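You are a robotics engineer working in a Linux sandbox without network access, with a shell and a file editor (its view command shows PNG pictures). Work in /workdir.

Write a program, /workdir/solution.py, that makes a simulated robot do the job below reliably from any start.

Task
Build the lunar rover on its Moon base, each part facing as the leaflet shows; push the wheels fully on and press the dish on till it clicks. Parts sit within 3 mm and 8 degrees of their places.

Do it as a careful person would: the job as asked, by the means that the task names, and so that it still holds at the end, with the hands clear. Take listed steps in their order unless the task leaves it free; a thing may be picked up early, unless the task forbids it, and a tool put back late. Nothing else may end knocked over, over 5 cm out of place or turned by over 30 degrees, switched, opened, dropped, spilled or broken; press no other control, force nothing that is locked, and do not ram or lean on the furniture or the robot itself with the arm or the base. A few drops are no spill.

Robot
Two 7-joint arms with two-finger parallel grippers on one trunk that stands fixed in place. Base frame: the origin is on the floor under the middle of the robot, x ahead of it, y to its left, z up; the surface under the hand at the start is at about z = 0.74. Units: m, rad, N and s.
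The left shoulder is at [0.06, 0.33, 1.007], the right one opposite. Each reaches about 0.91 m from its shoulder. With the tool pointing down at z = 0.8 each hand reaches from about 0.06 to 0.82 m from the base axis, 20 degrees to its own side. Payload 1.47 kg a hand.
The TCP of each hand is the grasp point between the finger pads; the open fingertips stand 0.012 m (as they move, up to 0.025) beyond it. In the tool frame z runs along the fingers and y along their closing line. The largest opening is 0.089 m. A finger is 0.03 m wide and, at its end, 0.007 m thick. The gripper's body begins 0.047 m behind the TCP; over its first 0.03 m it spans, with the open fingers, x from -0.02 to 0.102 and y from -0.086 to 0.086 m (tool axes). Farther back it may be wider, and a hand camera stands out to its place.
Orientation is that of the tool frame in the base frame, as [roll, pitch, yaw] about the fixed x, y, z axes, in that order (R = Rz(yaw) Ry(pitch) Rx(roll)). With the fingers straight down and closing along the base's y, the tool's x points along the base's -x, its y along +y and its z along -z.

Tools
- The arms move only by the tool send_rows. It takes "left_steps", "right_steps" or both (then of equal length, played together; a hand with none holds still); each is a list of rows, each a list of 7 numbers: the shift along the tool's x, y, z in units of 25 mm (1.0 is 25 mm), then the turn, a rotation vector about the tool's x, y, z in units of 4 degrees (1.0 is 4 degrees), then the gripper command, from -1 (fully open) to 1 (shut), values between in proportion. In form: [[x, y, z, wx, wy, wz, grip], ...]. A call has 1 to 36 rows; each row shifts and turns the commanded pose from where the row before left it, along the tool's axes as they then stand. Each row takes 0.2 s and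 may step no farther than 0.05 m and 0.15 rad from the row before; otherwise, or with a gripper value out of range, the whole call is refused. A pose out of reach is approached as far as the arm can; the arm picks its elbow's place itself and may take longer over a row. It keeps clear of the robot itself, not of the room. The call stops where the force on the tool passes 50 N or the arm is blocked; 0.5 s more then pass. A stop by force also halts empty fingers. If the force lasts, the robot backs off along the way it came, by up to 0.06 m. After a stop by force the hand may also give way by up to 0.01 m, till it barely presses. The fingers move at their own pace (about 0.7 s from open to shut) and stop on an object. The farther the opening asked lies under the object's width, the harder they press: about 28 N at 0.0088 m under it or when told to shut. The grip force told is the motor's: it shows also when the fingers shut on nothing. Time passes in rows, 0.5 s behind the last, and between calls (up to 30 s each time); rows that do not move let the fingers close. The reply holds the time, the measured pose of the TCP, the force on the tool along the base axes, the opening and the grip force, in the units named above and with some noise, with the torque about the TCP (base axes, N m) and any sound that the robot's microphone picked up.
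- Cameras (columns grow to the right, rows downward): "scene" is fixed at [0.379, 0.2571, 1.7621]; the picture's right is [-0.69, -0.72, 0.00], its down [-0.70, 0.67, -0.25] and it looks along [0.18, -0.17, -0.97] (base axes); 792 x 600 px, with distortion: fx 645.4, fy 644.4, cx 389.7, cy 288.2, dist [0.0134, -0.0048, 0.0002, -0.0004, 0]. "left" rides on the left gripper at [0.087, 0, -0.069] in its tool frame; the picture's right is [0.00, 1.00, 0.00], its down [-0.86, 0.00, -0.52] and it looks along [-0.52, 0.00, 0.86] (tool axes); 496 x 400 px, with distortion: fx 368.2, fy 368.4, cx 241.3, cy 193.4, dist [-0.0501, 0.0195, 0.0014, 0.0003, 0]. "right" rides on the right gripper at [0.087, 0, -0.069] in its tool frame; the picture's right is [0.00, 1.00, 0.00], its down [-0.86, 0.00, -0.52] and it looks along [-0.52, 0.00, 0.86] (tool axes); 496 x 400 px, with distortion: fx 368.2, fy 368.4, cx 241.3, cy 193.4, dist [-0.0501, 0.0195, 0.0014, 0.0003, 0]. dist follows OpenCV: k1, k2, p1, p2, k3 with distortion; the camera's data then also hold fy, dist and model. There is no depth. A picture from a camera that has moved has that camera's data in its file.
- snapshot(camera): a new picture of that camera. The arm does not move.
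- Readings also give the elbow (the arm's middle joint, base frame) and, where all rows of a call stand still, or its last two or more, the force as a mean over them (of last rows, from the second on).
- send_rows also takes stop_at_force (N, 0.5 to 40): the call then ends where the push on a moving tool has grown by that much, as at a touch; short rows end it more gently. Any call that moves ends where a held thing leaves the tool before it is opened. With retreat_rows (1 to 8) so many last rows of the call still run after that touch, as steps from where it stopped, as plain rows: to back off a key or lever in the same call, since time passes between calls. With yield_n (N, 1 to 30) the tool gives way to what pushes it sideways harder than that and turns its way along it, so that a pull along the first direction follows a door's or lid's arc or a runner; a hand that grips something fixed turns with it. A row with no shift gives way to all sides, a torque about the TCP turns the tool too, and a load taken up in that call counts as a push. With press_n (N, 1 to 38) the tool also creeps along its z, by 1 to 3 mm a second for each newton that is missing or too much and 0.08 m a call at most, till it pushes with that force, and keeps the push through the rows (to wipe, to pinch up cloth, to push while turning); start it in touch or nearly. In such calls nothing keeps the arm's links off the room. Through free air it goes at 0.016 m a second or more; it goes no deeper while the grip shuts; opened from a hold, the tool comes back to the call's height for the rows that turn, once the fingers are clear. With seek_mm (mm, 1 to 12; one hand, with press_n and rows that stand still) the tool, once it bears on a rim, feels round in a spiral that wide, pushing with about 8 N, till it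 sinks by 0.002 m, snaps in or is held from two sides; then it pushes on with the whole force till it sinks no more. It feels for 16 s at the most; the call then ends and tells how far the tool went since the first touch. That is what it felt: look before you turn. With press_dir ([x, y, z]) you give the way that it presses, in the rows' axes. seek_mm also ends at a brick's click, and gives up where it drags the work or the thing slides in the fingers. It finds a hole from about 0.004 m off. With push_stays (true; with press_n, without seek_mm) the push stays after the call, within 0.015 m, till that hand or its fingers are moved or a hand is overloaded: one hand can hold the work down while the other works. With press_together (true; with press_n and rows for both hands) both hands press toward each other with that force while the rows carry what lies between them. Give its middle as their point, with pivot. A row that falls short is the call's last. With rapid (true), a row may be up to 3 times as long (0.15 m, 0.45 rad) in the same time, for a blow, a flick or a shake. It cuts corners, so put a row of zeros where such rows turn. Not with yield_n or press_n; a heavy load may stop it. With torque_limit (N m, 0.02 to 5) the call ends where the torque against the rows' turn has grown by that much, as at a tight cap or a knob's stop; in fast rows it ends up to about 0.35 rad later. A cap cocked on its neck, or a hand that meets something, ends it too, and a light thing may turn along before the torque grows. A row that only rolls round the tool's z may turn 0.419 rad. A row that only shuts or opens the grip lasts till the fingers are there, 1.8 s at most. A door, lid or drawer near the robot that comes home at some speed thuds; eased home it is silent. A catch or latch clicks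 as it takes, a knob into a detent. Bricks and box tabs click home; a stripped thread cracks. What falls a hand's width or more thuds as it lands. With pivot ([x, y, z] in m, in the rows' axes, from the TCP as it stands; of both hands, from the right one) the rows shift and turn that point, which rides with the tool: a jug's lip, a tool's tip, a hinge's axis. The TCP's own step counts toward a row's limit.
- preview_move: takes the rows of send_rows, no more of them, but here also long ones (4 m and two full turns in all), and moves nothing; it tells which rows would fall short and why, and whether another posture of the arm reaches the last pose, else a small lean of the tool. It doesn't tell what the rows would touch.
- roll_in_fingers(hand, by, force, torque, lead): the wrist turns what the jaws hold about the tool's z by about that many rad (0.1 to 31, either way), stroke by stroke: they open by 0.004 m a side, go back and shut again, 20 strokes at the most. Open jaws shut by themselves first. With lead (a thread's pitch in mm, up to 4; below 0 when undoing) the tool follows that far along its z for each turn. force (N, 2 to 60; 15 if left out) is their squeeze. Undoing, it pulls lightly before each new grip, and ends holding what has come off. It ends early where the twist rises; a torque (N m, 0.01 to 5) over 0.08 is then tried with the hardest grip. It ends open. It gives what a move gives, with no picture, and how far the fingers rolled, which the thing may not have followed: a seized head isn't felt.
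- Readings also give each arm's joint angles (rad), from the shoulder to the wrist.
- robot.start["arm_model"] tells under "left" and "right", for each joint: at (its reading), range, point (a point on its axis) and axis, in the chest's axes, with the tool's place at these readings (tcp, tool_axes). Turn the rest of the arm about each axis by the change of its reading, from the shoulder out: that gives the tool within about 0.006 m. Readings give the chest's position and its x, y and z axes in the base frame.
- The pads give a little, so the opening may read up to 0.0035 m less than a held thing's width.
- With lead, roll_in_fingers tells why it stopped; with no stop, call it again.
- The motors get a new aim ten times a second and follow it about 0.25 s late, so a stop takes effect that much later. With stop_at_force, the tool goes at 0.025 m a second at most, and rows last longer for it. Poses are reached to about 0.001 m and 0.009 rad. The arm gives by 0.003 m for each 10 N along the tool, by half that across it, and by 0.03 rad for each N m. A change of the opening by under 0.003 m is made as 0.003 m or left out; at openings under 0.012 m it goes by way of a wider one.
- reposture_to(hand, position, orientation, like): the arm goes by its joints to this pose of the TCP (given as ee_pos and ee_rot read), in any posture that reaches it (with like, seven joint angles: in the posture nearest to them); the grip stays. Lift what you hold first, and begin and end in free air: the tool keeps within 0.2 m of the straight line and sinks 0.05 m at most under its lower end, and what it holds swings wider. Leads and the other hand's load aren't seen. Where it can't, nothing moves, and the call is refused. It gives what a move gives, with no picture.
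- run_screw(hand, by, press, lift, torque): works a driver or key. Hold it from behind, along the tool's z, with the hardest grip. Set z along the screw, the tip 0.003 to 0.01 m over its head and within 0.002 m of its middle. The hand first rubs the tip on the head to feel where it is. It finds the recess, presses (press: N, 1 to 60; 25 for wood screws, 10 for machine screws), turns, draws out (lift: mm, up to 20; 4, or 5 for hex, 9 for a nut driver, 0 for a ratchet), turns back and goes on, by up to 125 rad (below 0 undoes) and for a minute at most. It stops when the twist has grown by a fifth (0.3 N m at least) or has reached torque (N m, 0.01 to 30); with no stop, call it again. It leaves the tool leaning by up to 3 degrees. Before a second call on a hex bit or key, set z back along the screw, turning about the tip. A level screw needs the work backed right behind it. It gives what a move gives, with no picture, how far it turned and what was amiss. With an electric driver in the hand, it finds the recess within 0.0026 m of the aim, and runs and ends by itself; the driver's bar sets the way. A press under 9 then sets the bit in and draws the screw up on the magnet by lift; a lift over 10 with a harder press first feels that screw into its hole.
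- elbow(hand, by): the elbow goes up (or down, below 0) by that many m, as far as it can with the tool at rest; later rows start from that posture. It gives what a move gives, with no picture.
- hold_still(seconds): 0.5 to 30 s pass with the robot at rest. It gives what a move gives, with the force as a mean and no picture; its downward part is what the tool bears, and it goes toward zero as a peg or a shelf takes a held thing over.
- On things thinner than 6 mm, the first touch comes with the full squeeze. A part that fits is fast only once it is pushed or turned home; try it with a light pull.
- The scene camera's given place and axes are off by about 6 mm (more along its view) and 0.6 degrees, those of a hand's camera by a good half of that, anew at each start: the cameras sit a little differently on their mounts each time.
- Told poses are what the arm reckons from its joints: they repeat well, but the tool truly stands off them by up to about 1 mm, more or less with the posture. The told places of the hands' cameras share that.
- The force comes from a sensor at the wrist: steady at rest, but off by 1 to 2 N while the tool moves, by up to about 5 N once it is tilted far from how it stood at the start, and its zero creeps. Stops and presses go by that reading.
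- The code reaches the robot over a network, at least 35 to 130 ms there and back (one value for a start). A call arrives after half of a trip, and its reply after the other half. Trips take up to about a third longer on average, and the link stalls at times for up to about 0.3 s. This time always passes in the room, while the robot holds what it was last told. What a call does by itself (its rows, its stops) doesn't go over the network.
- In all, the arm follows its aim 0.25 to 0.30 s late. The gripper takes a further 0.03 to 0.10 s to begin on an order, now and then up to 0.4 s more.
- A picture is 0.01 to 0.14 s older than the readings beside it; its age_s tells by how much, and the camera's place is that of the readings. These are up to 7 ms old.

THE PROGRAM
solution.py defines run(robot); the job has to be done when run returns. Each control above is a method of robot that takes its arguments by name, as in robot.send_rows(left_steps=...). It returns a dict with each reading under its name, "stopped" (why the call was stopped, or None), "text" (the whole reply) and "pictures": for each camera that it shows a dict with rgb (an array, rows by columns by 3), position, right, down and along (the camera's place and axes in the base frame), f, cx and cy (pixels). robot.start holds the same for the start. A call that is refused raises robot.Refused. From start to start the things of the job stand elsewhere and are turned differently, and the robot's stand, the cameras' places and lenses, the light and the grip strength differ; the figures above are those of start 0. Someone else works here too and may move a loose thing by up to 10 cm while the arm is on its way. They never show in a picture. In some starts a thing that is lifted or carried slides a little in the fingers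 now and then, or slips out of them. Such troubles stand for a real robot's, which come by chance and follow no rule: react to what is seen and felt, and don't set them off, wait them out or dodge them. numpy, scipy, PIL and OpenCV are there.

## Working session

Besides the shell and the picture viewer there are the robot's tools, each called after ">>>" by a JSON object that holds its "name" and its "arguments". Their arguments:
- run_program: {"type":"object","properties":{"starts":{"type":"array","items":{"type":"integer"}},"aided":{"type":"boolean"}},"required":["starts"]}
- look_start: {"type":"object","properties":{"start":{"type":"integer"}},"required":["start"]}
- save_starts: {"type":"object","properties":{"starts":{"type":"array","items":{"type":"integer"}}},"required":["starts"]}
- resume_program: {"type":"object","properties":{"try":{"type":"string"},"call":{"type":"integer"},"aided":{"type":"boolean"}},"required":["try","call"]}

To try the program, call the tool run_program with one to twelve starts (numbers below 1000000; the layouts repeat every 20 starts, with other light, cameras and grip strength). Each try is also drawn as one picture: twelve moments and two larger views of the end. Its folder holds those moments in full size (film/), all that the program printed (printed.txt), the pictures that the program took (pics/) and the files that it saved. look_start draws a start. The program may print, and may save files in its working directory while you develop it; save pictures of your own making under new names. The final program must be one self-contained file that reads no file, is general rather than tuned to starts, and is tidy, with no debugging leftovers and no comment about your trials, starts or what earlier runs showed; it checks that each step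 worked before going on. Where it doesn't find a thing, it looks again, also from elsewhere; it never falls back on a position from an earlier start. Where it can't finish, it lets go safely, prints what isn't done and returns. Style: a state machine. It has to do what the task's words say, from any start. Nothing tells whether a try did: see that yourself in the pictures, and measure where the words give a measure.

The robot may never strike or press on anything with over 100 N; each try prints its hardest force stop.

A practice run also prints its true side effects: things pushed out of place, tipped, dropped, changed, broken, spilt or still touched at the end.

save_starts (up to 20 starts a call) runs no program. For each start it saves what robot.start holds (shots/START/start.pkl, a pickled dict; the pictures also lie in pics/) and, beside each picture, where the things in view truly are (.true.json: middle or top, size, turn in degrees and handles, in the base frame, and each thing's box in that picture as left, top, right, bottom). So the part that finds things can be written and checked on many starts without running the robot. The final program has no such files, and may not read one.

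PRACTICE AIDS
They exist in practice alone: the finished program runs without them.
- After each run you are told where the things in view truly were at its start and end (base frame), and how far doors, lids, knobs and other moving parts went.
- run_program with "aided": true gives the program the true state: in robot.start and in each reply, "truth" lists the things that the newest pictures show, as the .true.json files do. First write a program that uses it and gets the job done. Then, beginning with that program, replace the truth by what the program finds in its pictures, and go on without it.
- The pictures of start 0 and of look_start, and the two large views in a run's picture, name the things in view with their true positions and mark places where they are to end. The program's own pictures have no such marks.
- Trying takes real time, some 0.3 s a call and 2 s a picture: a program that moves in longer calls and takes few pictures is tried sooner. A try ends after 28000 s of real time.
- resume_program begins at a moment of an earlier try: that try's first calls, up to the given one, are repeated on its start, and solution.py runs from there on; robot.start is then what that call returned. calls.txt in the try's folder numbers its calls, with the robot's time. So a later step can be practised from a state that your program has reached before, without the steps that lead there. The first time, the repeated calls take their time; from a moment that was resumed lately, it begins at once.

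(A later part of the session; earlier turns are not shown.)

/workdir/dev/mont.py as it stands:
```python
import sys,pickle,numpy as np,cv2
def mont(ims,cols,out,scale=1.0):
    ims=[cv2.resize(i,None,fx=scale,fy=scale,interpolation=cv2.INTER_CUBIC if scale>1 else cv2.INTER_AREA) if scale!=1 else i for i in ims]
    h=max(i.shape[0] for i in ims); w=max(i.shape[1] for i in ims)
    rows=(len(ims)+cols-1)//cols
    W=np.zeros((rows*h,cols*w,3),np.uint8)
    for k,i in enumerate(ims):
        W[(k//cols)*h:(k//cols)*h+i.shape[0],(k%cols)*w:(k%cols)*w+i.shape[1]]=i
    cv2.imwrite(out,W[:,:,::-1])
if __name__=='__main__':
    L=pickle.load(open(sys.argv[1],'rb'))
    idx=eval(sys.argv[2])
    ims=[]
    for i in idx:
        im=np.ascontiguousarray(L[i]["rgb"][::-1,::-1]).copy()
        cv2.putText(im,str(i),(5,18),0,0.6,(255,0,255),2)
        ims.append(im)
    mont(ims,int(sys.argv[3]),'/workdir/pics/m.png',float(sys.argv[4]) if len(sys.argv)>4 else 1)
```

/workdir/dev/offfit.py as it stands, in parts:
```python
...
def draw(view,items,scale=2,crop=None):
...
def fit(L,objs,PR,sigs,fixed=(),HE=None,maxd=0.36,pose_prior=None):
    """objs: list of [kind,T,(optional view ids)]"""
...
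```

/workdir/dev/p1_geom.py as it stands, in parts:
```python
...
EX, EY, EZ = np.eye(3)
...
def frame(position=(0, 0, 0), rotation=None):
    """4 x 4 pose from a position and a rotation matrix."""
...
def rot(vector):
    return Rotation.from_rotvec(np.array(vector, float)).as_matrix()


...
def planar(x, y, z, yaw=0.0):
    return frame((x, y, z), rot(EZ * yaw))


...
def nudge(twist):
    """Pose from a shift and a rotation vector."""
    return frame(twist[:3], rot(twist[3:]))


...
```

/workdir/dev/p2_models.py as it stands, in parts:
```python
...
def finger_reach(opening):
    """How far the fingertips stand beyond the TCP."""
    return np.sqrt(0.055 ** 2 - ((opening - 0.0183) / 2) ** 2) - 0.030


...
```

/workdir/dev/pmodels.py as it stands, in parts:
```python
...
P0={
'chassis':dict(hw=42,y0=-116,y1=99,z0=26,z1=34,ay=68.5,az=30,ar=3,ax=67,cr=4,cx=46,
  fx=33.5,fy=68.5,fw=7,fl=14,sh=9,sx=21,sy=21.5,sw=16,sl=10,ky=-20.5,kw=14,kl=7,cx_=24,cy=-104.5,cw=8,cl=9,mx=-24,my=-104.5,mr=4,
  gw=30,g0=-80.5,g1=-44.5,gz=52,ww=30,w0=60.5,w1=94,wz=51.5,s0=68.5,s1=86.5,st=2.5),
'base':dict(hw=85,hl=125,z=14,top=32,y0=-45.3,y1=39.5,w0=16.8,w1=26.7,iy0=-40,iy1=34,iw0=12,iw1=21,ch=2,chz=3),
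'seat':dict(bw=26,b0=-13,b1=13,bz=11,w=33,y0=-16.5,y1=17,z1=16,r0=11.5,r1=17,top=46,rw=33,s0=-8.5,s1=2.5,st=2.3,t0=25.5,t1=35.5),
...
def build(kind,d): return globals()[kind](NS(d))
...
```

```bash
cd /workdir; python3 - <<'E'
import json,glob,numpy as np
for s in range(20):
    seen={}
    for f in glob.glob(f'shots/{s}/pics/*.true.json'):
        t=json.load(open(f))
        t=t if isinstance(t,list) else t.get('things',t)
        for o in t:
            c=o.get('middle') or o.get('centre') or o.get('top')
            seen[(o['name'],tuple(np.round(c,3)))]=o
    out=[]
    for (n,c),o in sorted(seen.items()):
        if 'cloth' in n or 'table' in n: continue
        out.append('%s(%d,%d,%s)'%(n.split()[-1][:4],c[0]*1000,c[1]*1000,o.get('turn')))
    print(s,' '.join(out))
E
```

```text
0 mast(690,-246,None) cons(505,323,None) seat(565,317,None) seat(630,313,None) came(694,310,None) ante(595,-250,None) base(555,104,None) fend(575,-103,None) fend(603,-170,None) fend(670,-96,None) fend(675,-169,None) chas(583,428,None) whee(485,-106,None) whee(488,-156,None) whee(492,-206,None) whee(495,-256,None)
1 mast(690,-293,None) cons(485,272,None) seat(545,263,None) seat(609,257,None) came(674,250,None) ante(630,-304,None) base(587,32,None) fend(585,-216,None) fend(585,-143,None) fend(680,-216,None) fend(680,-143,None) chas(568,374,None) whee(495,-290,None) whee(495,-240,None) whee(495,-190,None) whee(495,-140,None)
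2 mast(640,-293,None) cons(444,265,None) seat(504,265,None) seat(569,267,None) came(633,270,None) ante(545,-291,None) base(503,70,None) fend(535,-216,None) fend(535,-143,None) fend(630,-216,None) fend(630,-143,None) chas(512,377,None) whee(445,-290,None) whee(445,-240,None) whee(445,-190,None) whee(445,-140,None)
3 mast(540,-193,None) cons(346,380,None) seat(405,371,None) seat(470,364,None) came(534,358,None) ante(445,-191,None) base(481,180,None) fend(435,-116,None) fend(435,-43,None) fend(530,-116,None) fend(530,-43,None) chas(429,481,None) whee(345,-190,None) whee(345,-140,None) whee(345,-90,None) whee(345,-40,None)
4 mast(690,-293,None) cons(498,268,None) seat(558,264,None) seat(623,264,None) came(687,264,None) ante(595,-291,None) base(595,64,None) fend(585,-216,None) fend(585,-143,None) fend(680,-216,None) fend(680,-143,None) chas(571,376,None) whee(495,-290,None) whee(495,-240,None) whee(495,-190,None) whee(495,-140,None)
5 mast(746,-247,None) cons(566,303,None) seat(625,313,None) seat(689,326,None) came(752,340,None) ante(664,-265,None) base(670,124,None) fend(627,-108,None) fend(634,-180,None) fend(721,-98,None) fend(728,-171,None) chas(614,425,None) whee(537,-114,None) whee(542,-164,None) whee(547,-213,None) whee(552,-263,None)
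6 mast(595,-402,None) cons(400,176,None) seat(460,171,None) seat(525,170,None) came(589,168,None) ante(500,-404,None) base(482,-15,None) fend(484,-256,None) fend(487,-329,None) fend(569,-327,None) fend(579,-253,None) chas(475,283,None) whee(394,-257,None) whee(396,-307,None) whee(398,-357,None) whee(400,-407,None)
7 mast(690,-293,None) cons(525,265,None) seat(585,266,None) seat(650,270,None) came(715,274,None) ante(617,-304,None) base(630,64,None) fend(585,-216,None) fend(585,-143,None) fend(680,-216,None) fend(680,-143,None) chas(591,378,None) whee(495,-290,None) whee(495,-240,None) whee(495,-190,None) whee(495,-140,None)
8 mast(690,-293,None) cons(491,273,None) seat(550,265,None) seat(615,259,None) came(679,253,None) ante(621,-286,None) base(553,75,None) fend(585,-216,None) fend(585,-143,None) fend(680,-216,None) fend(680,-143,None) chas(573,396,None) whee(495,-290,None) whee(495,-240,None) whee(495,-190,None) whee(495,-140,None)
9 mast(690,-343,None) cons(512,226,None) seat(572,221,None) seat(637,218,None) came(701,216,None) ante(596,-350,None) base(637,10,None) fend(585,-266,None) fend(585,-193,None) fend(680,-266,None) fend(680,-193,None) chas(597,342,None) whee(495,-340,None) whee(495,-290,None) whee(495,-240,None) whee(495,-190,None)
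10 mast(540,-343,None) cons(347,207,None) seat(407,207,None) seat(472,210,None) came(537,213,None) ante(470,-329,None) base(441,4,None) fend(435,-266,None) fend(435,-193,None) fend(530,-266,None) fend(530,-193,None) chas(415,320,None) whee(345,-340,None) whee(345,-290,None) whee(345,-240,None) whee(345,-190,None)
11 mast(540,-243,None) cons(355,283,None) seat(415,287,None) seat(480,294,None) came(544,302,None) ante(470,-237,None) base(393,96,None) fend(435,-166,None) fend(435,-93,None) fend(530,-166,None) fend(530,-93,None) chas(414,399,None) whee(345,-240,None) whee(345,-190,None) whee(345,-140,None) whee(345,-90,None)
12 mast(640,-343,None) cons(465,210,None) seat(525,207,None) seat(590,207,None) came(654,207,None) ante(573,-342,None) base(505,21,None) fend(535,-266,None) fend(535,-193,None) fend(630,-266,None) fend(630,-193,None) chas(537,319,None) whee(445,-340,None) whee(445,-290,None) whee(445,-240,None) whee(445,-190,None)
13 mast(640,-293,None) cons(448,250,None) seat(508,243,None) seat(572,238,None) came(637,234,None) ante(537,-313,None) base(520,39,None) fend(535,-216,None) fend(535,-143,None) fend(630,-216,None) fend(630,-143,None) chas(528,354,None) whee(445,-290,None) whee(445,-240,None) whee(445,-190,None) whee(445,-140,None)
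14 mast(639,-396,None) cons(482,139,None) seat(542,141,None) seat(606,147,None) came(671,152,None) ante(544,-397,None) base(527,-45,None) fend(529,-249,None) fend(532,-322,None) fend(624,-246,None) fend(627,-319,None) chas(545,254,None) whee(439,-249,None) whee(441,-299,None) whee(443,-349,None) whee(444,-399,None)
15 mast(631,-319,None) cons(475,235,None) seat(535,237,None) seat(599,242,None) came(664,247,None) ante(537,-308,None) base(525,37,None) fend(534,-232,None) fend(541,-160,None) fend(629,-241,None) fend(636,-169,None) chas(519,368,None) whee(438,-298,None) whee(442,-248,None) whee(447,-198,None) whee(452,-148,None)
16 mast(590,-393,None) cons(402,151,None) seat(462,145,None) seat(527,143,None) came(592,140,None) ante(495,-391,None) base(537,-41,None) fend(485,-316,None) fend(485,-243,None) fend(580,-316,None) fend(580,-243,None) chas(479,257,None) whee(395,-390,None) whee(395,-340,None) whee(395,-290,None) whee(395,-240,None)
17 mast(684,-358,None) cons(503,201,None) seat(563,207,None) seat(627,217,None) came(691,226,None) ante(589,-352,None) base(635,9,None) fend(582,-276,None) fend(585,-203,None) fend(677,-280,None) fend(680,-207,None) chas(559,320,None) whee(489,-347,None) whee(491,-297,None) whee(493,-247,None) whee(495,-197,None)
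18 mast(592,-294,None) cons(404,266,None) seat(464,266,None) seat(528,270,None) came(593,274,None) ante(497,-297,None) base(530,25,None) fend(480,-149,None) fend(484,-222,None) fend(570,-229,None) fend(575,-145,None) chas(469,379,None) whee(390,-151,None) whee(393,-200,None) whee(395,-250,None) whee(397,-300,None)
19 mast(540,-293,None) seat(483,255,None) tray(440,-215,None) came(547,263,None) ante(461,-311,None) base(413,61,None) fend(435,-216,None) fend(435,-143,None) fend(530,-216,None) fend(530,-143,None) chas(418,360,None) leaf(796,246,None) whee(345,-290,None) whee(345,-240,None) whee(345,-190,None) whee(345,-140,None)
```

```bash
cd /workdir; cat dev/pmodels.py dev/fitall.py dev/offfit.py; ls pics; cat dev/e5.py
```

```text
from p1_geom import *
P0={
'chassis':dict(hw=42,y0=-116,y1=99,z0=26,z1=34,ay=68.5,az=30,ar=3,ax=67,cr=4,cx=46,
  fx=33.5,fy=68.5,fw=7,fl=14,sh=9,sx=21,sy=21.5,sw=16,sl=10,ky=-20.5,kw=14,kl=7,cx_=24,cy=-104.5,cw=8,cl=9,mx=-24,my=-104.5,mr=4,
  gw=30,g0=-80.5,g1=-44.5,gz=52,ww=30,w0=60.5,w1=94,wz=51.5,s0=68.5,s1=86.5,st=2.5),
'base':dict(hw=85,hl=125,z=14,top=32,y0=-45.3,y1=39.5,w0=16.8,w1=26.7,iy0=-40,iy1=34,iw0=12,iw1=21,ch=2,chz=3),
'seat':dict(bw=26,b0=-13,b1=13,bz=11,w=33,y0=-16.5,y1=17,z1=16,r0=11.5,r1=17,top=46,rw=33,s0=-8.5,s1=2.5,st=2.3,t0=25.5,t1=35.5),
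'console':dict(bw=24,bl=16,bz=22,w=28,y0=-8,y1=8,top=41,dx=6.7,dy=2.5,dr=4.7,ez=34.5,er=4.7,ex=6.7),
'camera':dict(bw=18,bl=18,bz=11,nw=8,nl=8,w=14,y0=-9,y1=13,z0=23,z1=38,lr=5,ly=-22,lz=31),
'fender':dict(bw=15,bl=22,bz=27,x0=7.5,x1=32.5,R=32.5,t=2.2,cz=-4,a=57.5),
'wheel':dict(R=26.5,hw=9,sr=25,sw=7.5,rim=18.5,rim2=17,dish=5,hub=8,hubw=8.5,hole=3),
'mast':dict(br=9.5,bz=11,r=6,fz0=54,fz1=58,fr=8,sr=4,top=66,k0=33,k1=36),
'dish':dict(br=8,bz=11,R=26,rz=20,t=1.5,cz=13,pr=6,top=34,mr=17,mz=15),
}
class NS:
    def __init__(s,d): s.__dict__.update(d)
def chassis(p):
    s=Shape()
    s.box((-p.hw,p.hw),(p.y0,p.y1),(p.z0,p.z1),WHITE)
    zz=(p.z1,p.z1+p.sh); w=dict(crease=0.4,outline=0.4)
    for a in (-1,1):
        for b in (-1,1):
            s.lathe([(p.ar,a*p.cx),(p.ar,a*(p.ax-1)),(p.ar-1,a*p.ax)],GREY,(0,b*p.ay,p.az),0,12,crease=0)
            s.lathe([(p.cr,a*p.hw),(p.cr,a*p.cx)],BLACK,(0,b*p.ay,p.az),0,12)
            s.box(span(a*p.fx,p.fw),span(b*p.fy,p.fl),zz,WHITE,**w)
        s.box(span(a*p.sx,p.sw),span(p.sy,p.sl),zz,WHITE,**w)
    s.box(span(0,p.kw),span(p.ky,p.kl),zz,WHITE,**w)
    s.box(span(p.cx_,p.cw),span(p.cy,p.cl),zz,WHITE,**w)
    s.lathe([(p.mr,zz[0]),(p.mr,zz[1])],WHITE,(p.mx,p.my,0),2,12,**w)
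    s.box(span(0,p.gw),(p.g0,p.g1),(p.z1,p.gz),GOLD)
    s.box(span(0,p.ww),(p.w0,p.w1),(p.z1,p.wz),WHITE,**w)
    for y in (*span(p.s0,p.st),*span(p.s1,p.st)):
        s.mark([(-p.ww/2,y,p.wz+.3),(p.ww/2,y,p.wz+.3)],EZ)
    return s
def trap(w0,w1,y0,y1,z): return [(-w0,y0,z),(w0,y0,z),(w1,y1,z),(-w1,y1,z)]
CR=[(-66.5,97.5,9.2),(-18.5,85.5,6.6),(-18.3,61,7.4),(-35,44,8.8),(47.8,75,10),(-53.5,7,6),(37.5,-53.5,4.8),(-61,-90.5,5.8),(16,-107.5,10)]
for i,c in enumerate(CR):
    for k,v in zip('xyr',c): P0['base'][f'c{k}{i}']=v
def base(p):
    s=Shape()
    s.box((-p.hw,p.hw),(-p.hl,p.hl),(0,p.z),GREY,crease=1)
    s.loft([trap(p.w0,p.w1,p.y0,p.y1,p.z),trap(p.w0,p.w1,p.y0,p.y1,p.top),trap(p.iw0+p.ch,p.iw1+p.ch,p.iy0-p.ch,p.iy1+p.ch,p.top),trap(p.iw0,p.iw1,p.iy0,p.iy1,p.top-p.chz),trap(p.iw0,p.iw1,p.iy0,p.iy1,p.z)],BLACK)
    for i in range(len(CR)):
        s.mark(circle(getattr(p,f'cr{i}'),p.z,2,12)+(getattr(p,f'cx{i}'),getattr(p,f'cy{i}'),0),EZ,closed=True)
    return s
def seat(p):
    s=Shape()
    s.box(span(0,p.bw),(p.b0,p.b1),(0,p.bz),GREY,crease=.3,outline=.4)
    s.box(span(0,p.w),(p.y0,p.y1),(p.bz,p.z1),BLUE,crease=.3)
    s.box(span(0,p.rw),(p.r0,p.r1),(p.z1,p.top),BLUE,crease=.3)
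    for y in (*span(p.s0,p.st),*span(p.s1,p.st)): s.mark([(-p.w/2,y,p.z1+.2),(p.w/2,y,p.z1+.2)],EZ)
    for z in (*span(p.t0,p.st),*span(p.t1,p.st)):
        s.mark([(-p.w/2,p.r0-.3,z),(p.w/2,p.r0-.3,z)],-EY,.5); s.mark([(-p.w/2,p.r1+.3,z),(p.w/2,p.r1+.3,z)],EY,.5)
    return s
def console(p):
    s=Shape()
    s.box(span(0,p.bw),span(0,p.bl),(0,p.bz),BLACK,crease=.1)
    s.box(span(0,p.w),(p.y0,p.y1),(p.bz,p.top),BLACK,crease=.2)
    for a in (-1,1):
        s.mark(circle(p.dr,p.top,2,12)+(a*p.dx,p.dy,0),EZ,closed=True)
        s.mark(circle(p.er,p.y1,1,12)+(a*p.ex,0,p.ez),EY,closed=True)
    return s
def camera(p):
    s=Shape()
    s.box(span(0,p.bw),span(0,p.bl),(0,p.bz),GREY)
    s.box(span(0,p.nw),span(0,p.nl),(p.bz,p.z0),GREY,crease=.2,outline=.5)
    s.box(span(0,p.w),(p.y0,p.y1),(p.z0,p.z1),GOLD)
    s.lathe([(p.lr,p.y0),(p.lr,p.ly)],BLACK,(0,0,p.lz),1,16,crease=.2)
    return s
def fender(p):
    s=Shape()
    s.box(span(0,p.bw),span(0,p.bl),(0,p.bz),ORANGE)
    s.loft([[(x,r*np.sin(a),p.cz+r*np.cos(a)) for x,r in ((p.x0,p.R-p.t),(p.x1,p.R-p.t),(p.x1,p.R),(p.x0,p.R))] for a in np.linspace(-p.a,p.a,17)*DEG],ORANGE,crease=.2)
    return s
def wheel(p):
    s=Shape()
    s.lathe([(p.rim,-p.dish),(p.rim,-p.hw),(p.sr,-p.hw),(p.R,-p.sw),(p.R,p.sw),(p.sr,p.hw),(p.rim,p.hw),(p.rim,p.dish)],BLACK,axis=0,sides=36,crease=0)
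    s.lathe([(p.hub,-p.hubw),(p.hub,p.hubw)],GREY,axis=0,sides=16,crease=.2,outline=.2)
    for a in (-1,1):
        s.mark(circle(p.rim2,a*p.hw,0,24),a*EX,closed=True)
        s.mark(circle(p.hole,a*p.hubw,0,12),a*EX,closed=True)
    return s
def mast(p):
    s=Shape()
    s.lathe([(p.br,0),(p.br,p.bz),(p.r,p.bz),(p.r,p.fz0),(p.fr,p.fz0),(p.fr,p.fz1),(p.sr,p.fz1),(p.sr,p.top)],WHITE)
    for z in (p.k0,p.k1):
        c=circle(p.r+.2,z,2,16); s.mark(c,unit((c+np.roll(c,-1,0))*[1,1,0]),closed=True)
    return s
def dish(p):
    s=Shape()
    s.lathe([(p.br,0),(p.br,p.bz)],GREY)
    s.lathe([(p.br,p.bz),(p.mr,p.mz-p.t),(p.R,p.rz-p.t),(p.R,p.rz),(p.mr,p.mz),(p.pr,p.cz)],GOLD,sides=36,crease=.3)
    s.lathe([(p.pr,p.cz),(p.pr,p.top)],GREY)
    return s
def build(kind,d): return globals()[kind](NS(d))
P0['finger']=dict(hw=15,pw=14.5,y0=0,y1=1.5,y2=7,tip=0,ptip=-0.5,L=38,c=2,bw=8,by=13,bz=15)
def finger(p):
    s=Shape()
    def plate(hw,tip,y): return [(-hw,y,-p.L),(hw,y,-p.L),(hw,y,tip-p.c),(hw-p.c,y,tip),(-hw+p.c,y,tip),(-hw,y,tip-p.c)]
    s.loft([plate(p.hw,p.tip,y) for y in (p.y1,p.y2)],BLACK,crease=0)
    s.loft([plate(p.pw,p.ptip,y) for y in (p.y0,p.y1)],BLACK,crease=0)
    s.box((-p.bw,p.bw),(p.y2,p.by),(-p.L,-p.bz),BLACK,crease=0)
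    return s
from offfit import *
exec(open('p2_models.py').read())
MOUNT=frame([0.087,0,-0.069],rot(-EY*np.arctan2(.5166,.8563))@np.array([[0,1,0],[-1,0,0],[0,0,1.]]).T)
PR,objs0,poses,HE0,V=pickle.load(open('fit12.pkl','rb'))
PR['mast']['k1']=38.; 
L2=pickle.load(open('c12.pkl','rb')); L3=pickle.load(open('../runs/004_start12/log.pkl','rb'))[:9]; L4=pickle.load(open('../runs/005_start12/log.pkl','rb'))
for p in L2: p['position']=p['position']-np.array({'left':[.23,-1.0,-.13],'right':[.08,1.0,1.2]}[p['cam']])*1e-3
for p in L3+L4:
    p['position']=(frame(p['reading'][p['cam']+'_ee_pos'],pose_of(p)[:3,:3]@MOUNT[:3,:3].T)@MOUNT)[:3,3]
L=L2+L3[7:]+L4; n2=len(L2)+2
objs=[]
for k,T in objs0:
    T=T.copy(); T[1,3]+=1e-3*(-1 if T[1,3]<-.1 else 1)
    T=planar(T[0,3],T[1,3],{'base':.74,'wheel':.7707}.get(k,.744),yaw_of(T))
    objs.append([k,T,set(range(len(L))) if k=='base' else set(range(n2))])
objs.append(['chassis',objs[1][1]@frame([-.0005,0,.016]),set(range(n2,len(L)))])
pp=lambda i,o:[1,1,1,1,1,20] if i==len(objs)-1 else [1,1,.1,.1,.5,20] if o[0]=='wheel' else [1,1,.01,.1,.1,20]
views,HE,V=fit(L,objs,PR,[2,1.5,1.2,1,1,.8,.8],HE=HE0,pose_prior=pp,maxd=.4)
for k in PR: print(k,' '.join(f'{a}={b:.1f}' for a,b in PR[k].items() if not (k=='base' and a[-1].isdigit() and a[0]=='c')))
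for o in objs[:2]+objs[-1:]+objs[8:9]: print(o[0],(o[1][:3,3]*1000).round(1),round(yaw_of(o[1])/DEG,2))
print((V[n2:]*1e3).round(1)[:,:3].T)
pickle.dump((PR,objs,[v.pose for v in views],HE,V),open('fitall.pkl','wb'))
# fingers, with the camera held at the fitted mount
LF=[];fo=[]
for p in L3[:7]+L2[37:45]+L2[45:69:2]:
    p=dict(p); h=p['cam']; C=MOUNT@nudge(HE[h]); p['position']=C[:3,3]; p['right'],p['down'],p['along']=C[:3,:3].T; p['fingers']=False; p['he']=np.zeros(6)
    w=p['reading'][h+'_opening']
    if w<0.02: continue
    for s in (0,np.pi): fo.append(['finger',planar(0,0,0,s)@frame([0,w/2,finger_reach(w)]),{len(LF)}])
    LF.append(p)
PF={'finger':{a:float(b) for a,b in P0['finger'].items()}}
views,HF,V=fit(LF,fo,PF,[4,3,2,1.5,1.2,1,1,.8],pose_prior=lambda i,o:[.01]*6,fixed=[('finger','L'),('finger','tip')])
print(' '.join(f'{a}={b:.2f}' for a,b in PF['finger'].items()))
print((V*1e3).round(2)[:8,:3].T)
ims=[]
for i in (0,3,len(LF)-1):
    v=views[i]; v.rgb=255*(v.rgb/255)**.5
    ims.append(draw(v,[(build('finger',PF['finger']),o[1]) for o in fo if i in o[2]],2)[:340])
mont(ims,1,'/workdir/pics/m.png')
import pickle,json,sys
from pmodels import *
exec(open('/workdir/dev/p3_view.py').read())
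import scipy.sparse as sp
from mont import mont
def draw(view,items,scale=2,crop=None):
    im=cv2.resize(np.clip(view.rgb,0,255).astype(np.uint8),None,fx=scale,fy=scale,interpolation=cv2.INTER_CUBIC)
    inv=inverse(view.pose); allp=[]
    for k,(s,T) in enumerate(items):
        bl=np.concatenate([view.blockers]+[apply(inv@T2,s2.tris) for j,(s2,T2) in enumerate(items) if j!=k])
        t=Trace(s,inv@T,view,bl,6/scale)
        for u,w in zip((t.pixels+.5)*scale-.5,t.rim): cv2.circle(im,(int(u[0]*16),int(u[1]*16)),12,(255,0,255) if w else (0,255,0),-1,cv2.LINE_AA,4)
    if crop is not None:
        c=((view.project(crop[0])+.5)*scale).astype(int); r=crop[1]
        im=np.pad(im,((r,r),(r,r),(0,0)))[max(c[1],0):c[1]+2*r,max(c[0],0):c[0]+2*r]
    return np.ascontiguousarray(im[::-1,::-1])
def match(t,view,sig):
    R=max(2.0,np.ceil(2.5*sig)); off=np.arange(-R,R+.01,.5)
    g,b=t.contrast(view,off); e=g/(b+40)
    peak=(g[:,1:-1]>=g[:,:-2])&(g[:,1:-1]>g[:,2:])
    q=e[:,1:-1]**2/(e[:,1:-1]**2+0.08**2)
    sc=peak*q*np.exp(-off[1:-1]**2/2/sig**2)*(e[:,1:-1]**.5)
    j=sc.argmax(1); i=np.arange(len(j))
    a,m,c=g[i,j],g[i,j+1],g[i,j+2]
    d=off[j+1]+0.25*(a-c)/np.minimum(a-2*m+c,-1e-6)
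    d=np.clip(d,-R,R)
    return d,t.weight*q[i,j]*peak[i,j]*np.exp(-d**2/2/sig**2)
def fit(L,objs,PR,sigs,fixed=(),HE=None,maxd=0.36,pose_prior=None):
    """objs: list of [kind,T,(optional view ids)]"""
    views=[View(p) for p in L]
    HE=HE or {h:np.r_[[p['he'] for p in L if p['cam']==h][0]]*1e-3 for h in set(p['cam'] for p in L)}
    V=np.zeros((len(L),6)); kinds=sorted(set(o[0] for o in objs))
    col={};n=0
    for k in kinds: col[k]=n; n+=len(PR[k])
    for i in range(len(objs)): col['o',i]=n; n+=6
    for h in HE: col[h]=n; n+=6
    for i in range(len(L)): col['v',i]=n; n+=6
    PI={k:dict(PR[k]) for k in kinds}; T0=[o[1].copy() for o in objs]
    for sig in sigs:
        S={k:build(k,PR[k]) for k in kinds}
        dS={k:np.array([(build(k,{**PR[k],a:PR[k][a]+.01}).ends-S[k].ends)/.01 for a in PR[k]]) for k in kinds}
        H=np.zeros((n,n)); g=np.zeros(n); tot=[];
        for vi,(v,p) in enumerate(zip(views,L)):
            v.pose=v.told@nudge(HE[p['cam']])@nudge(V[vi]); inv=inverse(v.pose)
            for oi,o in enumerate(objs):
                k,T=o[:2]
                if len(o)>2 and vi not in o[2]: continue
                loc=inv@T
                if np.linalg.norm(loc[:3,3])>maxd or not v.inside(v.pixels(loc[:3,3]),-150): continue
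                bl=np.concatenate([np.zeros((0,3,3))]+[apply(inv@q[1],S[q[0]].tris) for j,q in enumerate(objs) if j!=oi and (len(q)<3 or vi in q[2]) and np.linalg.norm(q[1][:3,3]-T[:3,3])<0.2])
                t=Trace(S[k],loc,v,bl,2.5)
                if len(t.edge)<10: continue
                d,w=match(t,v,sig)
                if p.get('fingers',True): w=w*~((t.pixels[:,1]>255)&((t.pixels[:,0]<135)|(t.pixels[:,0]>365)))
                X=apply(loc,t.points)
                G=np.stack([np.sum((v.pixels(X+1e-5*e)-t.pixels)*t.normal,1)/1e-5 for e in np.eye(3)],1)
                Gm=G@loc[:3,:3]
                dP=dS[k][:,t.edge,0]*(1-t.share[:,None])+dS[k][:,t.edge,1]*t.share[:,None]
                Jc=-np.c_[G,np.cross(X,G)]*1e-3
                J=np.c_[np.einsum('pni,ni->np',dP,Gm),np.c_[Gm,np.cross(t.points,Gm)]*1e-3,Jc,Jc]
                ix=np.r_[col[k]+np.arange(len(PR[k])),col['o',oi]+np.arange(6),col[p['cam']]+np.arange(6),col['v',vi]+np.arange(6)]
                w=w/0.8**2
                H[np.ix_(ix,ix)]+=J.T@(J*w[:,None]); g[ix]+=J.T@(w*d); tot.append((w.sum(),(w*d*d).sum(),t.weight.sum()/.64))
        def prior(c,val,sd):
            ix=c+np.arange(len(val)); H[ix,ix]+=1/np.array(sd,float)**2; g[ix]-=np.array(val)/np.array(sd,float)**2
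        for k in kinds: prior(col[k],[PR[k][a]-PI[k][a] for a in PR[k]],[1e-3 if (k,a) in fixed or k in fixed else 1. for a in PR[k]])
        for i,o in enumerate(objs):
            sd=pose_prior(i,o) if pose_prior else ([1,1,.1,.1,.5,20] if o[0]=='wheel' else [1,1,.05,.1,.1,20])
            prior(col['o',i],twist_of(inverse(T0[i])@o[1])*1e3,sd)
        for h in HE: prior(col[h],HE[h]*1e3,[4,4,4,7,7,7])
        for i in range(len(L)): prior(col['v',i],V[i]*1e3,[.3,.3,.3,.7,.7,.7])
        x=np.linalg.solve(H,g)
        for k in kinds:
            for j,a in enumerate(PR[k]): PR[k][a]+=x[col[k]+j]
        for i,o in enumerate(objs): o[1]=o[1]@nudge(x[col['o',i]:][:6]*1e-3)
        for h in HE: HE[h]=HE[h]+x[col[h]:][:6]*1e-3
        for i in range(len(L)): V[i]+=x[col['v',i]:][:6]*1e-3
        tot=np.array(tot).sum(0); print('sig',sig,'inl %.2f rms %.2f'%(tot[0]/tot[2],np.sqrt(tot[1]/tot[0])),{h:(HE[h]*1e3).round(1) for h in HE},V.std(0).round(5)*1e3)
    for vi,(v,p) in enumerate(zip(views,L)): v.pose=v.told@nudge(HE[p['cam']])@nudge(V[vi])
    return views,HE,V
m.png
m0.png
m1.png
m2.png
m3.png
m4.png
ma.png
def run(robot):
    x=Y(robot); x.yaw={'left':20,'right':-90}; h='right'
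    v=x.see(h,'wheel')
    W,q=refine(SHAPES['wheel'],planar(.445,-.19,.7705,-90*DEG),[v],[3,3,.5,.01,.5,3]); show('wheel',W,q)
    x.setgrip(h,0.07)
    P=W[:3,3]+[0,-0.005,0.012]
    x.go(h,P+[0,0,.03],-90); x.fine(h,P,-90)
    x.setgrip(h,0); v=x.see(h,'held'); x.rep('shut',h)
    x.go(h,P+[0,0,.08],-90); v=x.see(h,'held'); x.rep('up',h)
    G0=frame([0.005,0,0.012])
    G,q=refine(SHAPES['wheel'],v.tool@G0,[v],[3,3,3,.01,5,5]); G=inverse(v.tool)@G; show('inhand',G,q)
    C=planar(.5045,.021,.7555,56.8*DEG)
    A=apply(C,[-0.082,-0.068,0.030])
    x.go(h,A+[0,0,0.08],-123.2); v=x.see(h,'above')
    held=[(SHAPES['wheel'],v.tool@G)]
    C,q=refine(SHAPES['chassis'],C,[v],[3,3,1,.3,.3,2],held); show('chassis',C,q)
    A=apply(C,[-0.080,-0.068,0.030]); R=ori(-123.2)
    x.fine(h,A-R@G[:3,3],-123.2); v=x.see(h,'front')
    G,q=refine(SHAPES['wheel'],v.tool@G,[v],[3,3,3,.01,5,5],[(SHAPES['chassis'],C)]); show('wheel in C',inverse(C)@G,q); G=inverse(v.tool)@G; show('inhand',G,q)
    C,q=refine(SHAPES['chassis'],C,[v],[3,3,1,.3,.3,2],[(SHAPES['wheel'],v.tool@G)]); show('chassis',C,q)
    A=apply(C,[-0.078,-0.068,0.030]); x.fine(h,A-R@G[:3,3],-123.2,n=3)
    for k in range(14):
        x.rel(h,C[:3,0]*0.002); x.still(); T=frame(*x.pose(h))
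        print(k,(apply(inverse(C)@T,G[:3,3])*1e3).round(1),(C[:3,:3].T@x.last[h+'_wrist_force']).round(1),x.last[h+'_wrist_torque'],[l for l in x.last['text'].splitlines() if 'sound' in l or 'click' in l])
        if k%3==1:
            v=x.see(h,'push'); C2,q=refine(SHAPES['chassis'],C,[v],[3,3,1,.3,.3,2],[(SHAPES['wheel'],v.tool@G)]); show('   chassis moved',inverse(C)@C2,q)
    x.save()
```

```bash
cd /workdir; python3 - <<'E'
import pickle,cv2,numpy as np
ims=[]
for s in (0,3,5,9,12,16):
    d=pickle.load(open(f'shots/{s}/start.pkl','rb'))
    ims.append(np.hstack([d['pictures'][c]['rgb'][::-1,::-1] for c in ('left','right')]))
im=np.vstack([np.hstack(ims[i:i+2]) for i in (0,2,4)])
cv2.imwrite('pics/m.png',im[...,::-1])
E
```

```text
(no output)
```

View /workdir/pics/m.png

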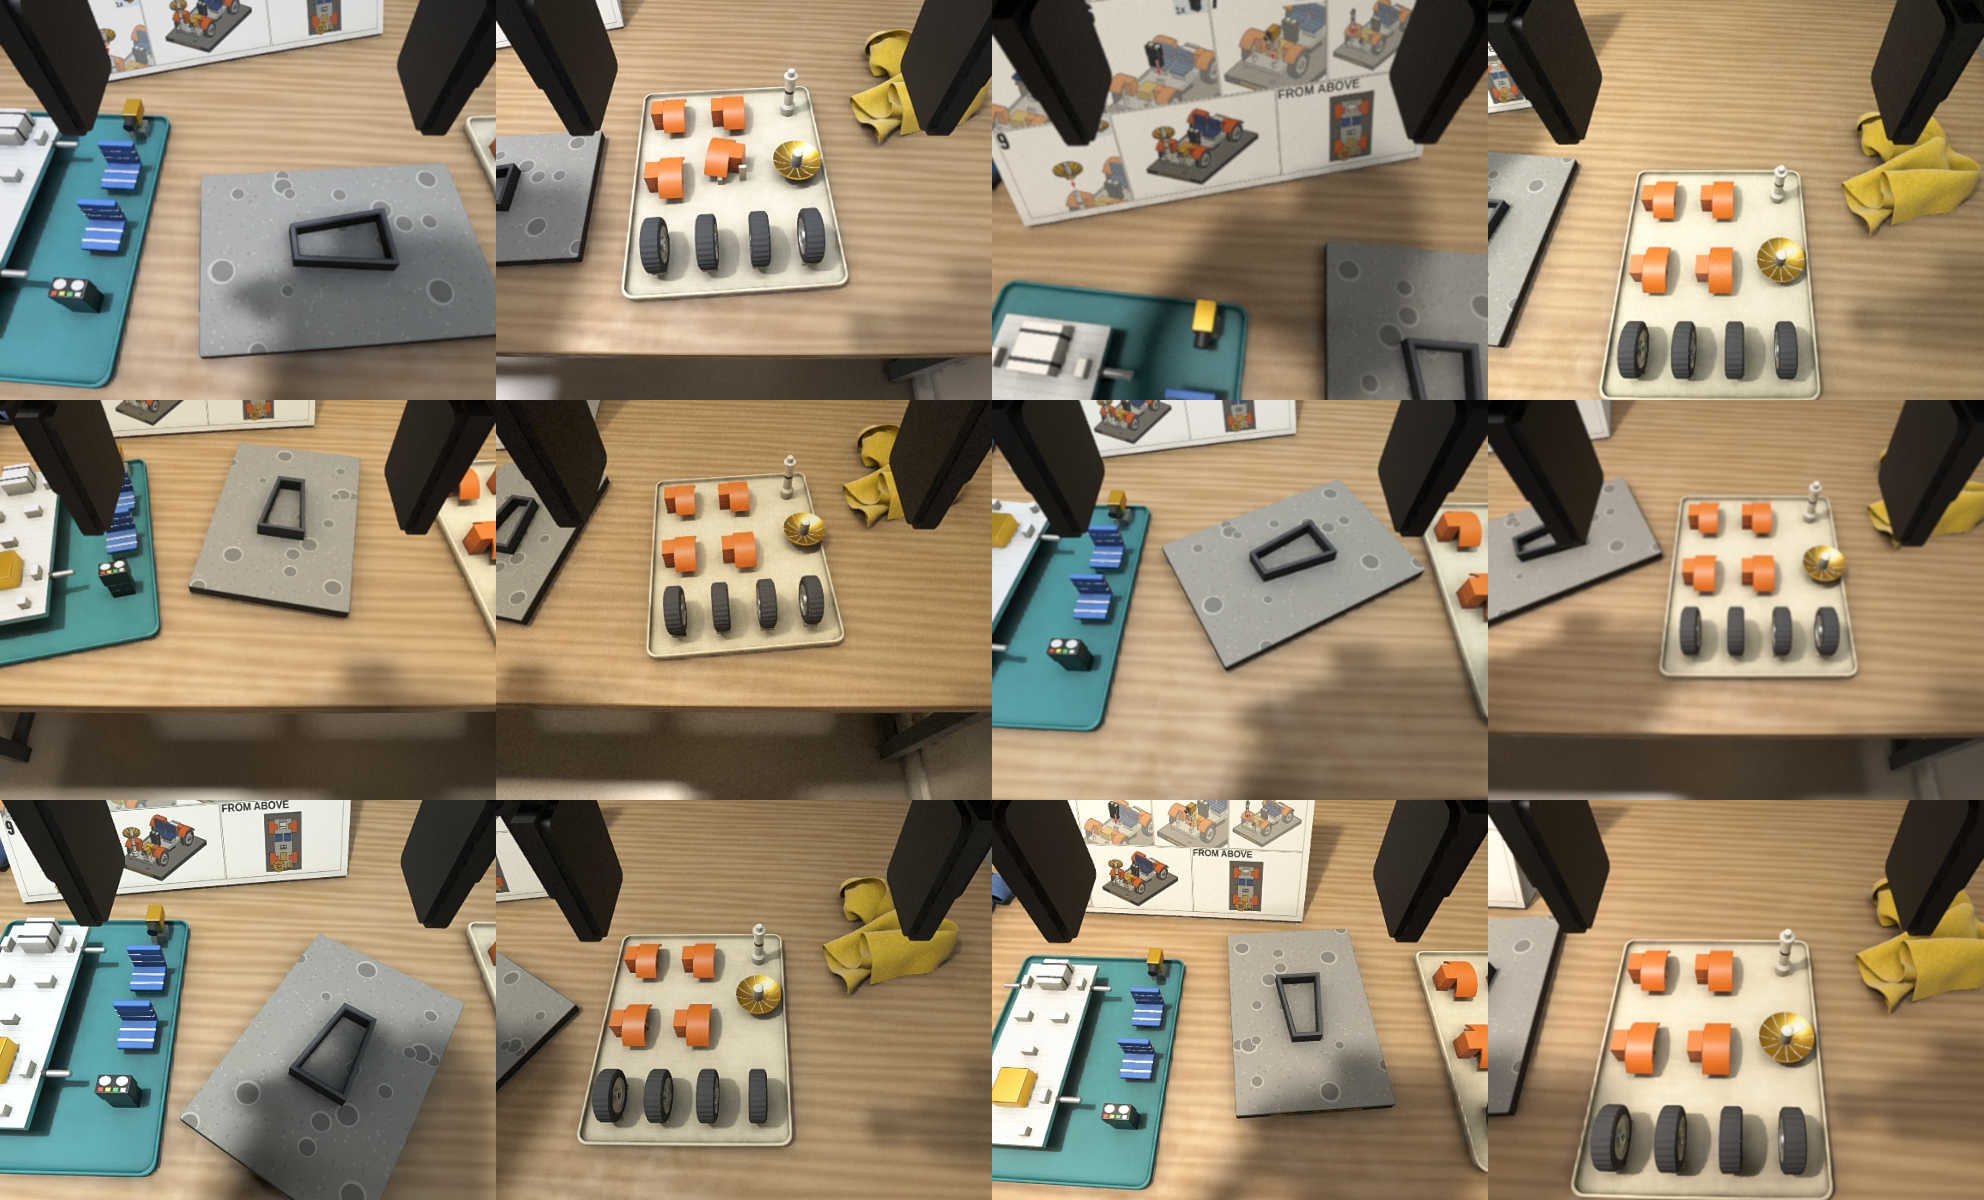

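```bash
cd /workdir; python3 - <<'E'
import json,glob,numpy as np
for s in range(20):
    seen={}
    for f in glob.glob(f'shots/{s}/pics/*.true.json'):
        for o in json.load(open(f))['things']:
            seen[o['name']]=o
    print(s,[ (n,o.get('centre') or o.get('top'),o['size'],o.get('yaw'),o.get('tilt'),o.get('foot_top_z')) for n,o in seen.items() if not any(k in n for k in ('wheel','fender','seat','console','camera','mast','dish','chassis'))])
E
sed -n 1,5p runs/006_start12/calls.txt; ls runs/006_start12
```

```text
0 [('moon base', [0.555, 0.104, 0.756], [0.17, 0.25, 0.032], -176.0, 0, [0.74, 0.772])]
1 [('moon base', [0.587, 0.032, 0.756], [0.17, 0.25, 0.032], -105.0, 0, [0.74, 0.772])]
2 [('moon base', [0.503, 0.07, 0.756], [0.17, 0.25, 0.032], 13.0, 0, [0.74, 0.772])]
3 [('moon base', [0.481, 0.18, 0.756], [0.17, 0.25, 0.032], -96.0, 0, [0.74, 0.772])]
4 [('moon base', [0.595, 0.064, 0.756], [0.17, 0.25, 0.032], -102.0, 0, [0.74, 0.772])]
5 [('moon base', [0.67, 0.124, 0.756], [0.17, 0.25, 0.032], 79.0, 0, [0.74, 0.772])]
6 [('moon base', [0.482, -0.015, 0.756], [0.17, 0.25, 0.032], 105.0, 0, [0.74, 0.772])]
7 [('moon base', [0.63, 0.064, 0.756], [0.17, 0.25, 0.032], 62.0, 0, [0.74, 0.772])]
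8 [('moon base', [0.553, 0.075, 0.756], [0.17, 0.25, 0.032], 113.0, 0, [0.74, 0.772])]
9 [('moon base', [0.637, 0.01, 0.756], [0.17, 0.25, 0.032], -152.0, 0, [0.74, 0.772])]
10 [('moon base', [0.441, 0.004, 0.756], [0.17, 0.25, 0.032], -81.0, 0, [0.74, 0.772])]
11 [('moon base', [0.393, 0.096, 0.756], [0.17, 0.25, 0.032], -114.0, 0, [0.74, 0.772])]
12 [('moon base', [0.505, 0.021, 0.756], [0.17, 0.25, 0.032], 57.0, 0, [0.74, 0.772])]
13 [('moon base', [0.52, 0.039, 0.756], [0.17, 0.25, 0.032], -81.0, 0, [0.74, 0.772])]
14 [('moon base', [0.527, -0.045, 0.756], [0.17, 0.25, 0.032], 107.0, 0, [0.74, 0.772])]
15 [('moon base', [0.525, 0.037, 0.756], [0.17, 0.25, 0.032], -104.0, 0, [0.74, 0.772])]
16 [('moon base', [0.537, -0.041, 0.756], [0.17, 0.25, 0.032], -86.0, 0, [0.74, 0.772])]
17 [('moon base', [0.635, 0.009, 0.756], [0.17, 0.25, 0.032], -64.0, 0, [0.74, 0.772])]
18 [('moon base', [0.53, 0.025, 0.756], [0.17, 0.25, 0.032], -78.0, 0, [0.74, 0.772])]
19 [('moon base', [0.413, 0.061, 0.756], [0.17, 0.25, 0.032], -110.0, 0, [0.74, 0.772]), ('cream rover tray', [0.44, -0.215, 0.755], [0.22, 0.28, 0.029], -90.0, 0, [0.74, 0.769]), ('rover leaflet', [0.796, 0.246, 0.873], [0.42, 0.193, 0.265], -76.0, 0, [0.74, 1.005])]
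1 1.4 s send_rows
2 4.4 s send_rows
3 5.8 s send_rows
4 6.7 s send_rows
5 7.7 s hold_still
calls.txt
film
film.png
log.pkl
pics
printed.txt
solution.py
```

```bash
cd /workdir; python3 - <<'E'
import pickle,cv2,numpy as np
ims=[]
for s in (5,16,9,3,7,14):
    d=pickle.load(open(f'shots/{s}/start.pkl','rb'))
    ims.append(cv2.resize(d['pictures']['scene']['rgb'],(660,500),interpolation=cv2.INTER_AREA))
im=np.vstack([np.hstack(ims[i:i+3]) for i in (0,3)])
cv2.imwrite('pics/m.png',im[...,::-1])
E
```

```text
(no output)
```

View /workdir/pics/m.png

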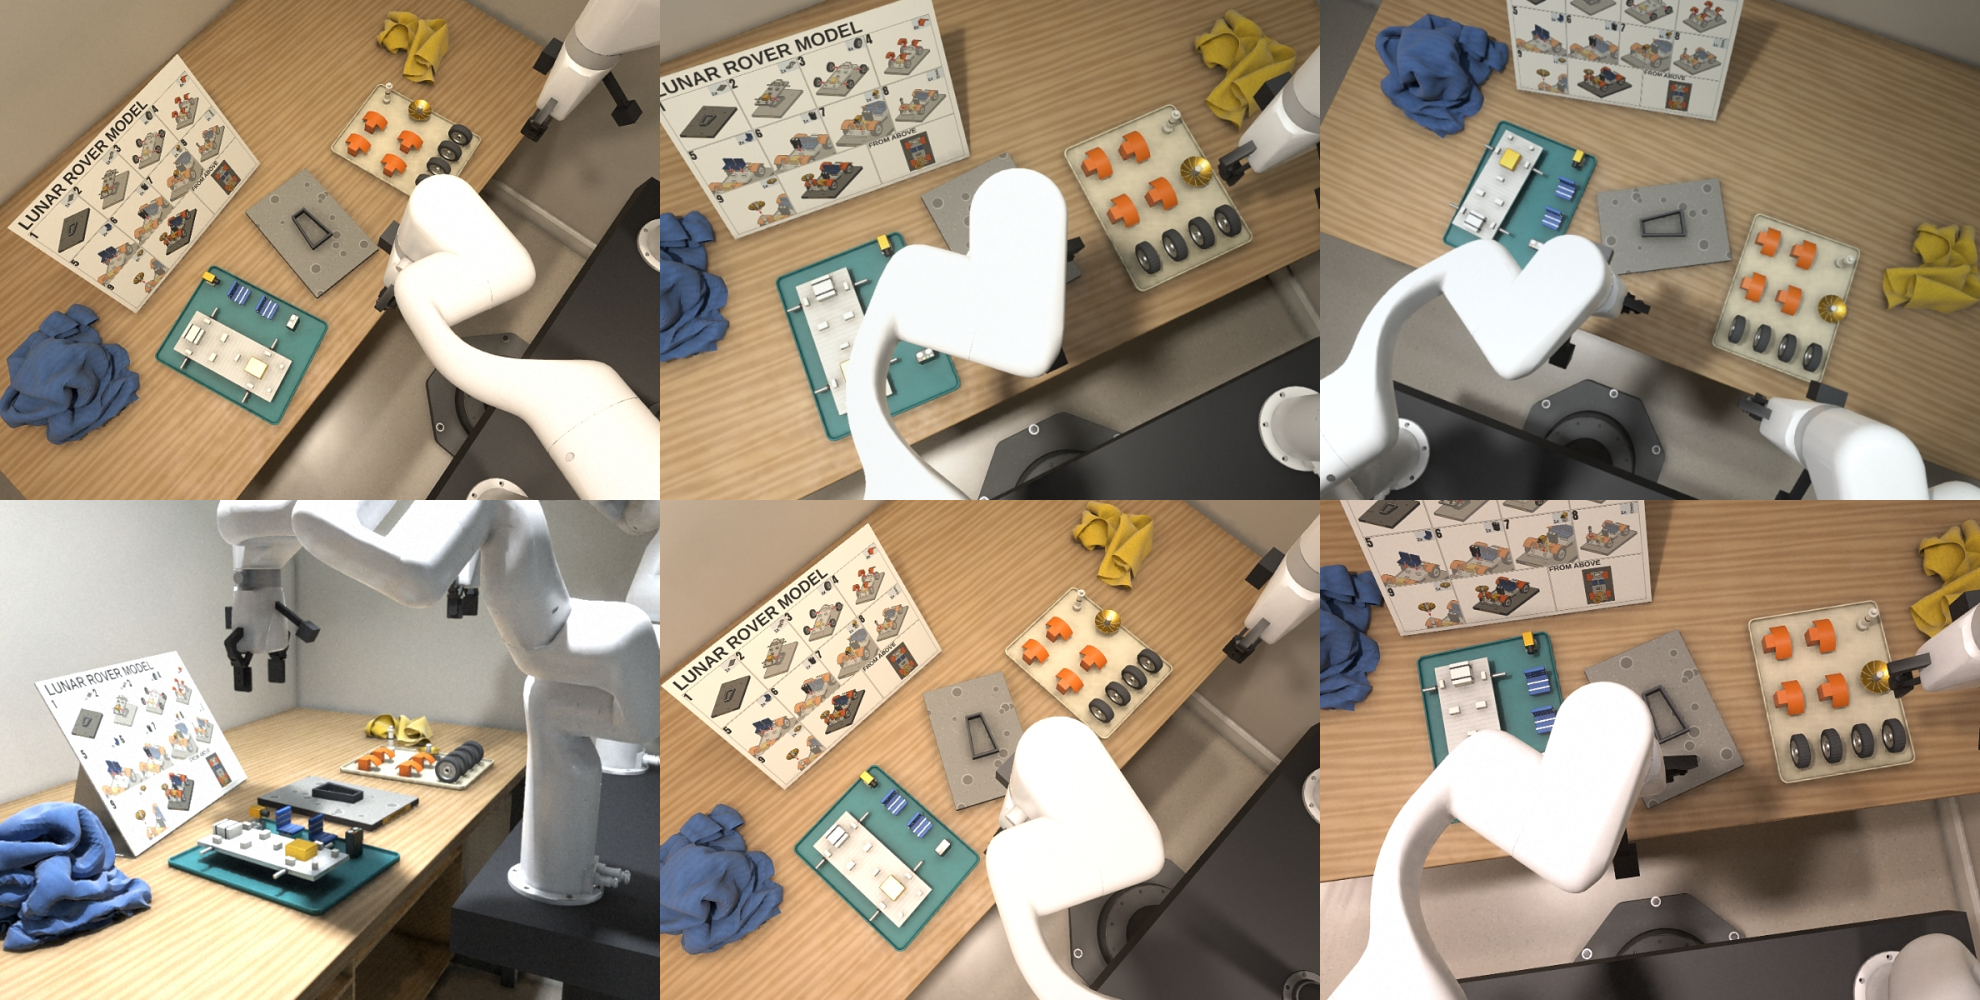

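```bash
cd /workdir/dev
sed -i 's/def fit(L,objs,PR,sigs,fixed=(),HE=None,maxd=0.36,pose_prior=None):/def fit(L,objs,PR,sigs,fixed=(),HE=None,maxd=0.36,pose_prior=None,hes=(4,4,4,7,7,7),vs=(.3,.3,.3,.7,.7,.7)):/; s/HE\[h\]\*1e3,\[4,4,4,7,7,7\])/HE[h]*1e3,hes)/; s/V\[i\]\*1e3,\[.3,.3,.3,.7,.7,.7\])/V[i]*1e3,vs)/' offfit.py
cat > fitfing.py <<'E'
from offfit import *
exec(open('p2_models.py').read())
MOUNT=frame([0.087,0,-0.069],rot(-EY*np.arctan2(.5166,.8563))@np.array([[0,1,0],[-1,0,0],[0,0,1.]]).T)
PR,objs,poses,HE,V=pickle.load(open('fitall.pkl','rb'))
print({h:(HE[h]*1e3).round(2) for h in HE})
L2=pickle.load(open('c12.pkl','rb')); L3=pickle.load(open('../runs/004_start12/log.pkl','rb'))[:9]
for hand in ('left','right'):
  LF=[];fo=[]
  for p in L3[:7]+L2:
    p=dict(p); h=p['cam']; C=MOUNT@nudge(HE[h]); p['position']=C[:3,3]; p['right'],p['down'],p['along']=C[:3,:3].T; p['fingers']=False; p['he']=np.zeros(6)
    w=p['reading'][h+'_opening']
    if w<0.085 or h!=hand or len(LF)>15: continue
    for s in (0,np.pi): fo.append(['finger',planar(0,0,0,s)@frame([0,w/2,finger_reach(w)]),{len(LF)}])
    LF.append(p)
  PF={'finger':{a:float(b) for a,b in P0['finger'].items()}}
  views,HF,V=fit(LF,fo,PF,[4,3,2,1.5,1.2,1,1,.8],pose_prior=lambda i,o:[.001]*6,fixed=[('finger','L')],hes=[.15,.15,.15,.3,.3,.3],vs=[.001]*6)
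  print(hand,len(LF),' '.join(f'{a}={b:.2f}' for a,b in PF['finger'].items()))
  ims=[]
  for i in (0,5):
    v=views[i]; v.rgb=255*(v.rgb/255)**.5
    ims.append(draw(v,[(build('finger',PF['finger']),o[1]) for o in fo if i in o[2]],3)[:480])
mont(ims,1,'/workdir/pics/m.png')
E
python3 fitfing.py | grep -v "^sig [1-4]"
```

```text
{'right': array([ 0.5 ,  0.72, -3.24, -2.3 ,  8.42,  1.36]), 'left': array([ 1.67, -2.62,  2.58, -4.05,  6.69, -6.34])}
sig 0.8 inl 0.74 rms 0.20 {'left': array([-0. ,  0.2, -0. ,  0.3,  0.4,  0.7])} [0. 0. 0. 0. 0. 0.]
left 16 hw=15.68 pw=14.88 y0=0.27 y1=2.20 y2=7.38 tip=0.23 ptip=-0.79 L=38.00 c=2.01 bw=6.70 by=15.02 bz=10.25
sig 0.8 inl 0.70 rms 0.25 {'right': array([ 0. ,  0. , -0. ,  0.4, -0.2,  0.3])} [0. 0. 0. 0. 0. 0.]
right 16 hw=16.07 pw=13.79 y0=-0.12 y1=0.86 y2=7.26 tip=-2.45 ptip=-1.87 L=38.00 c=-0.02 bw=8.50 by=13.86 bz=12.25
```

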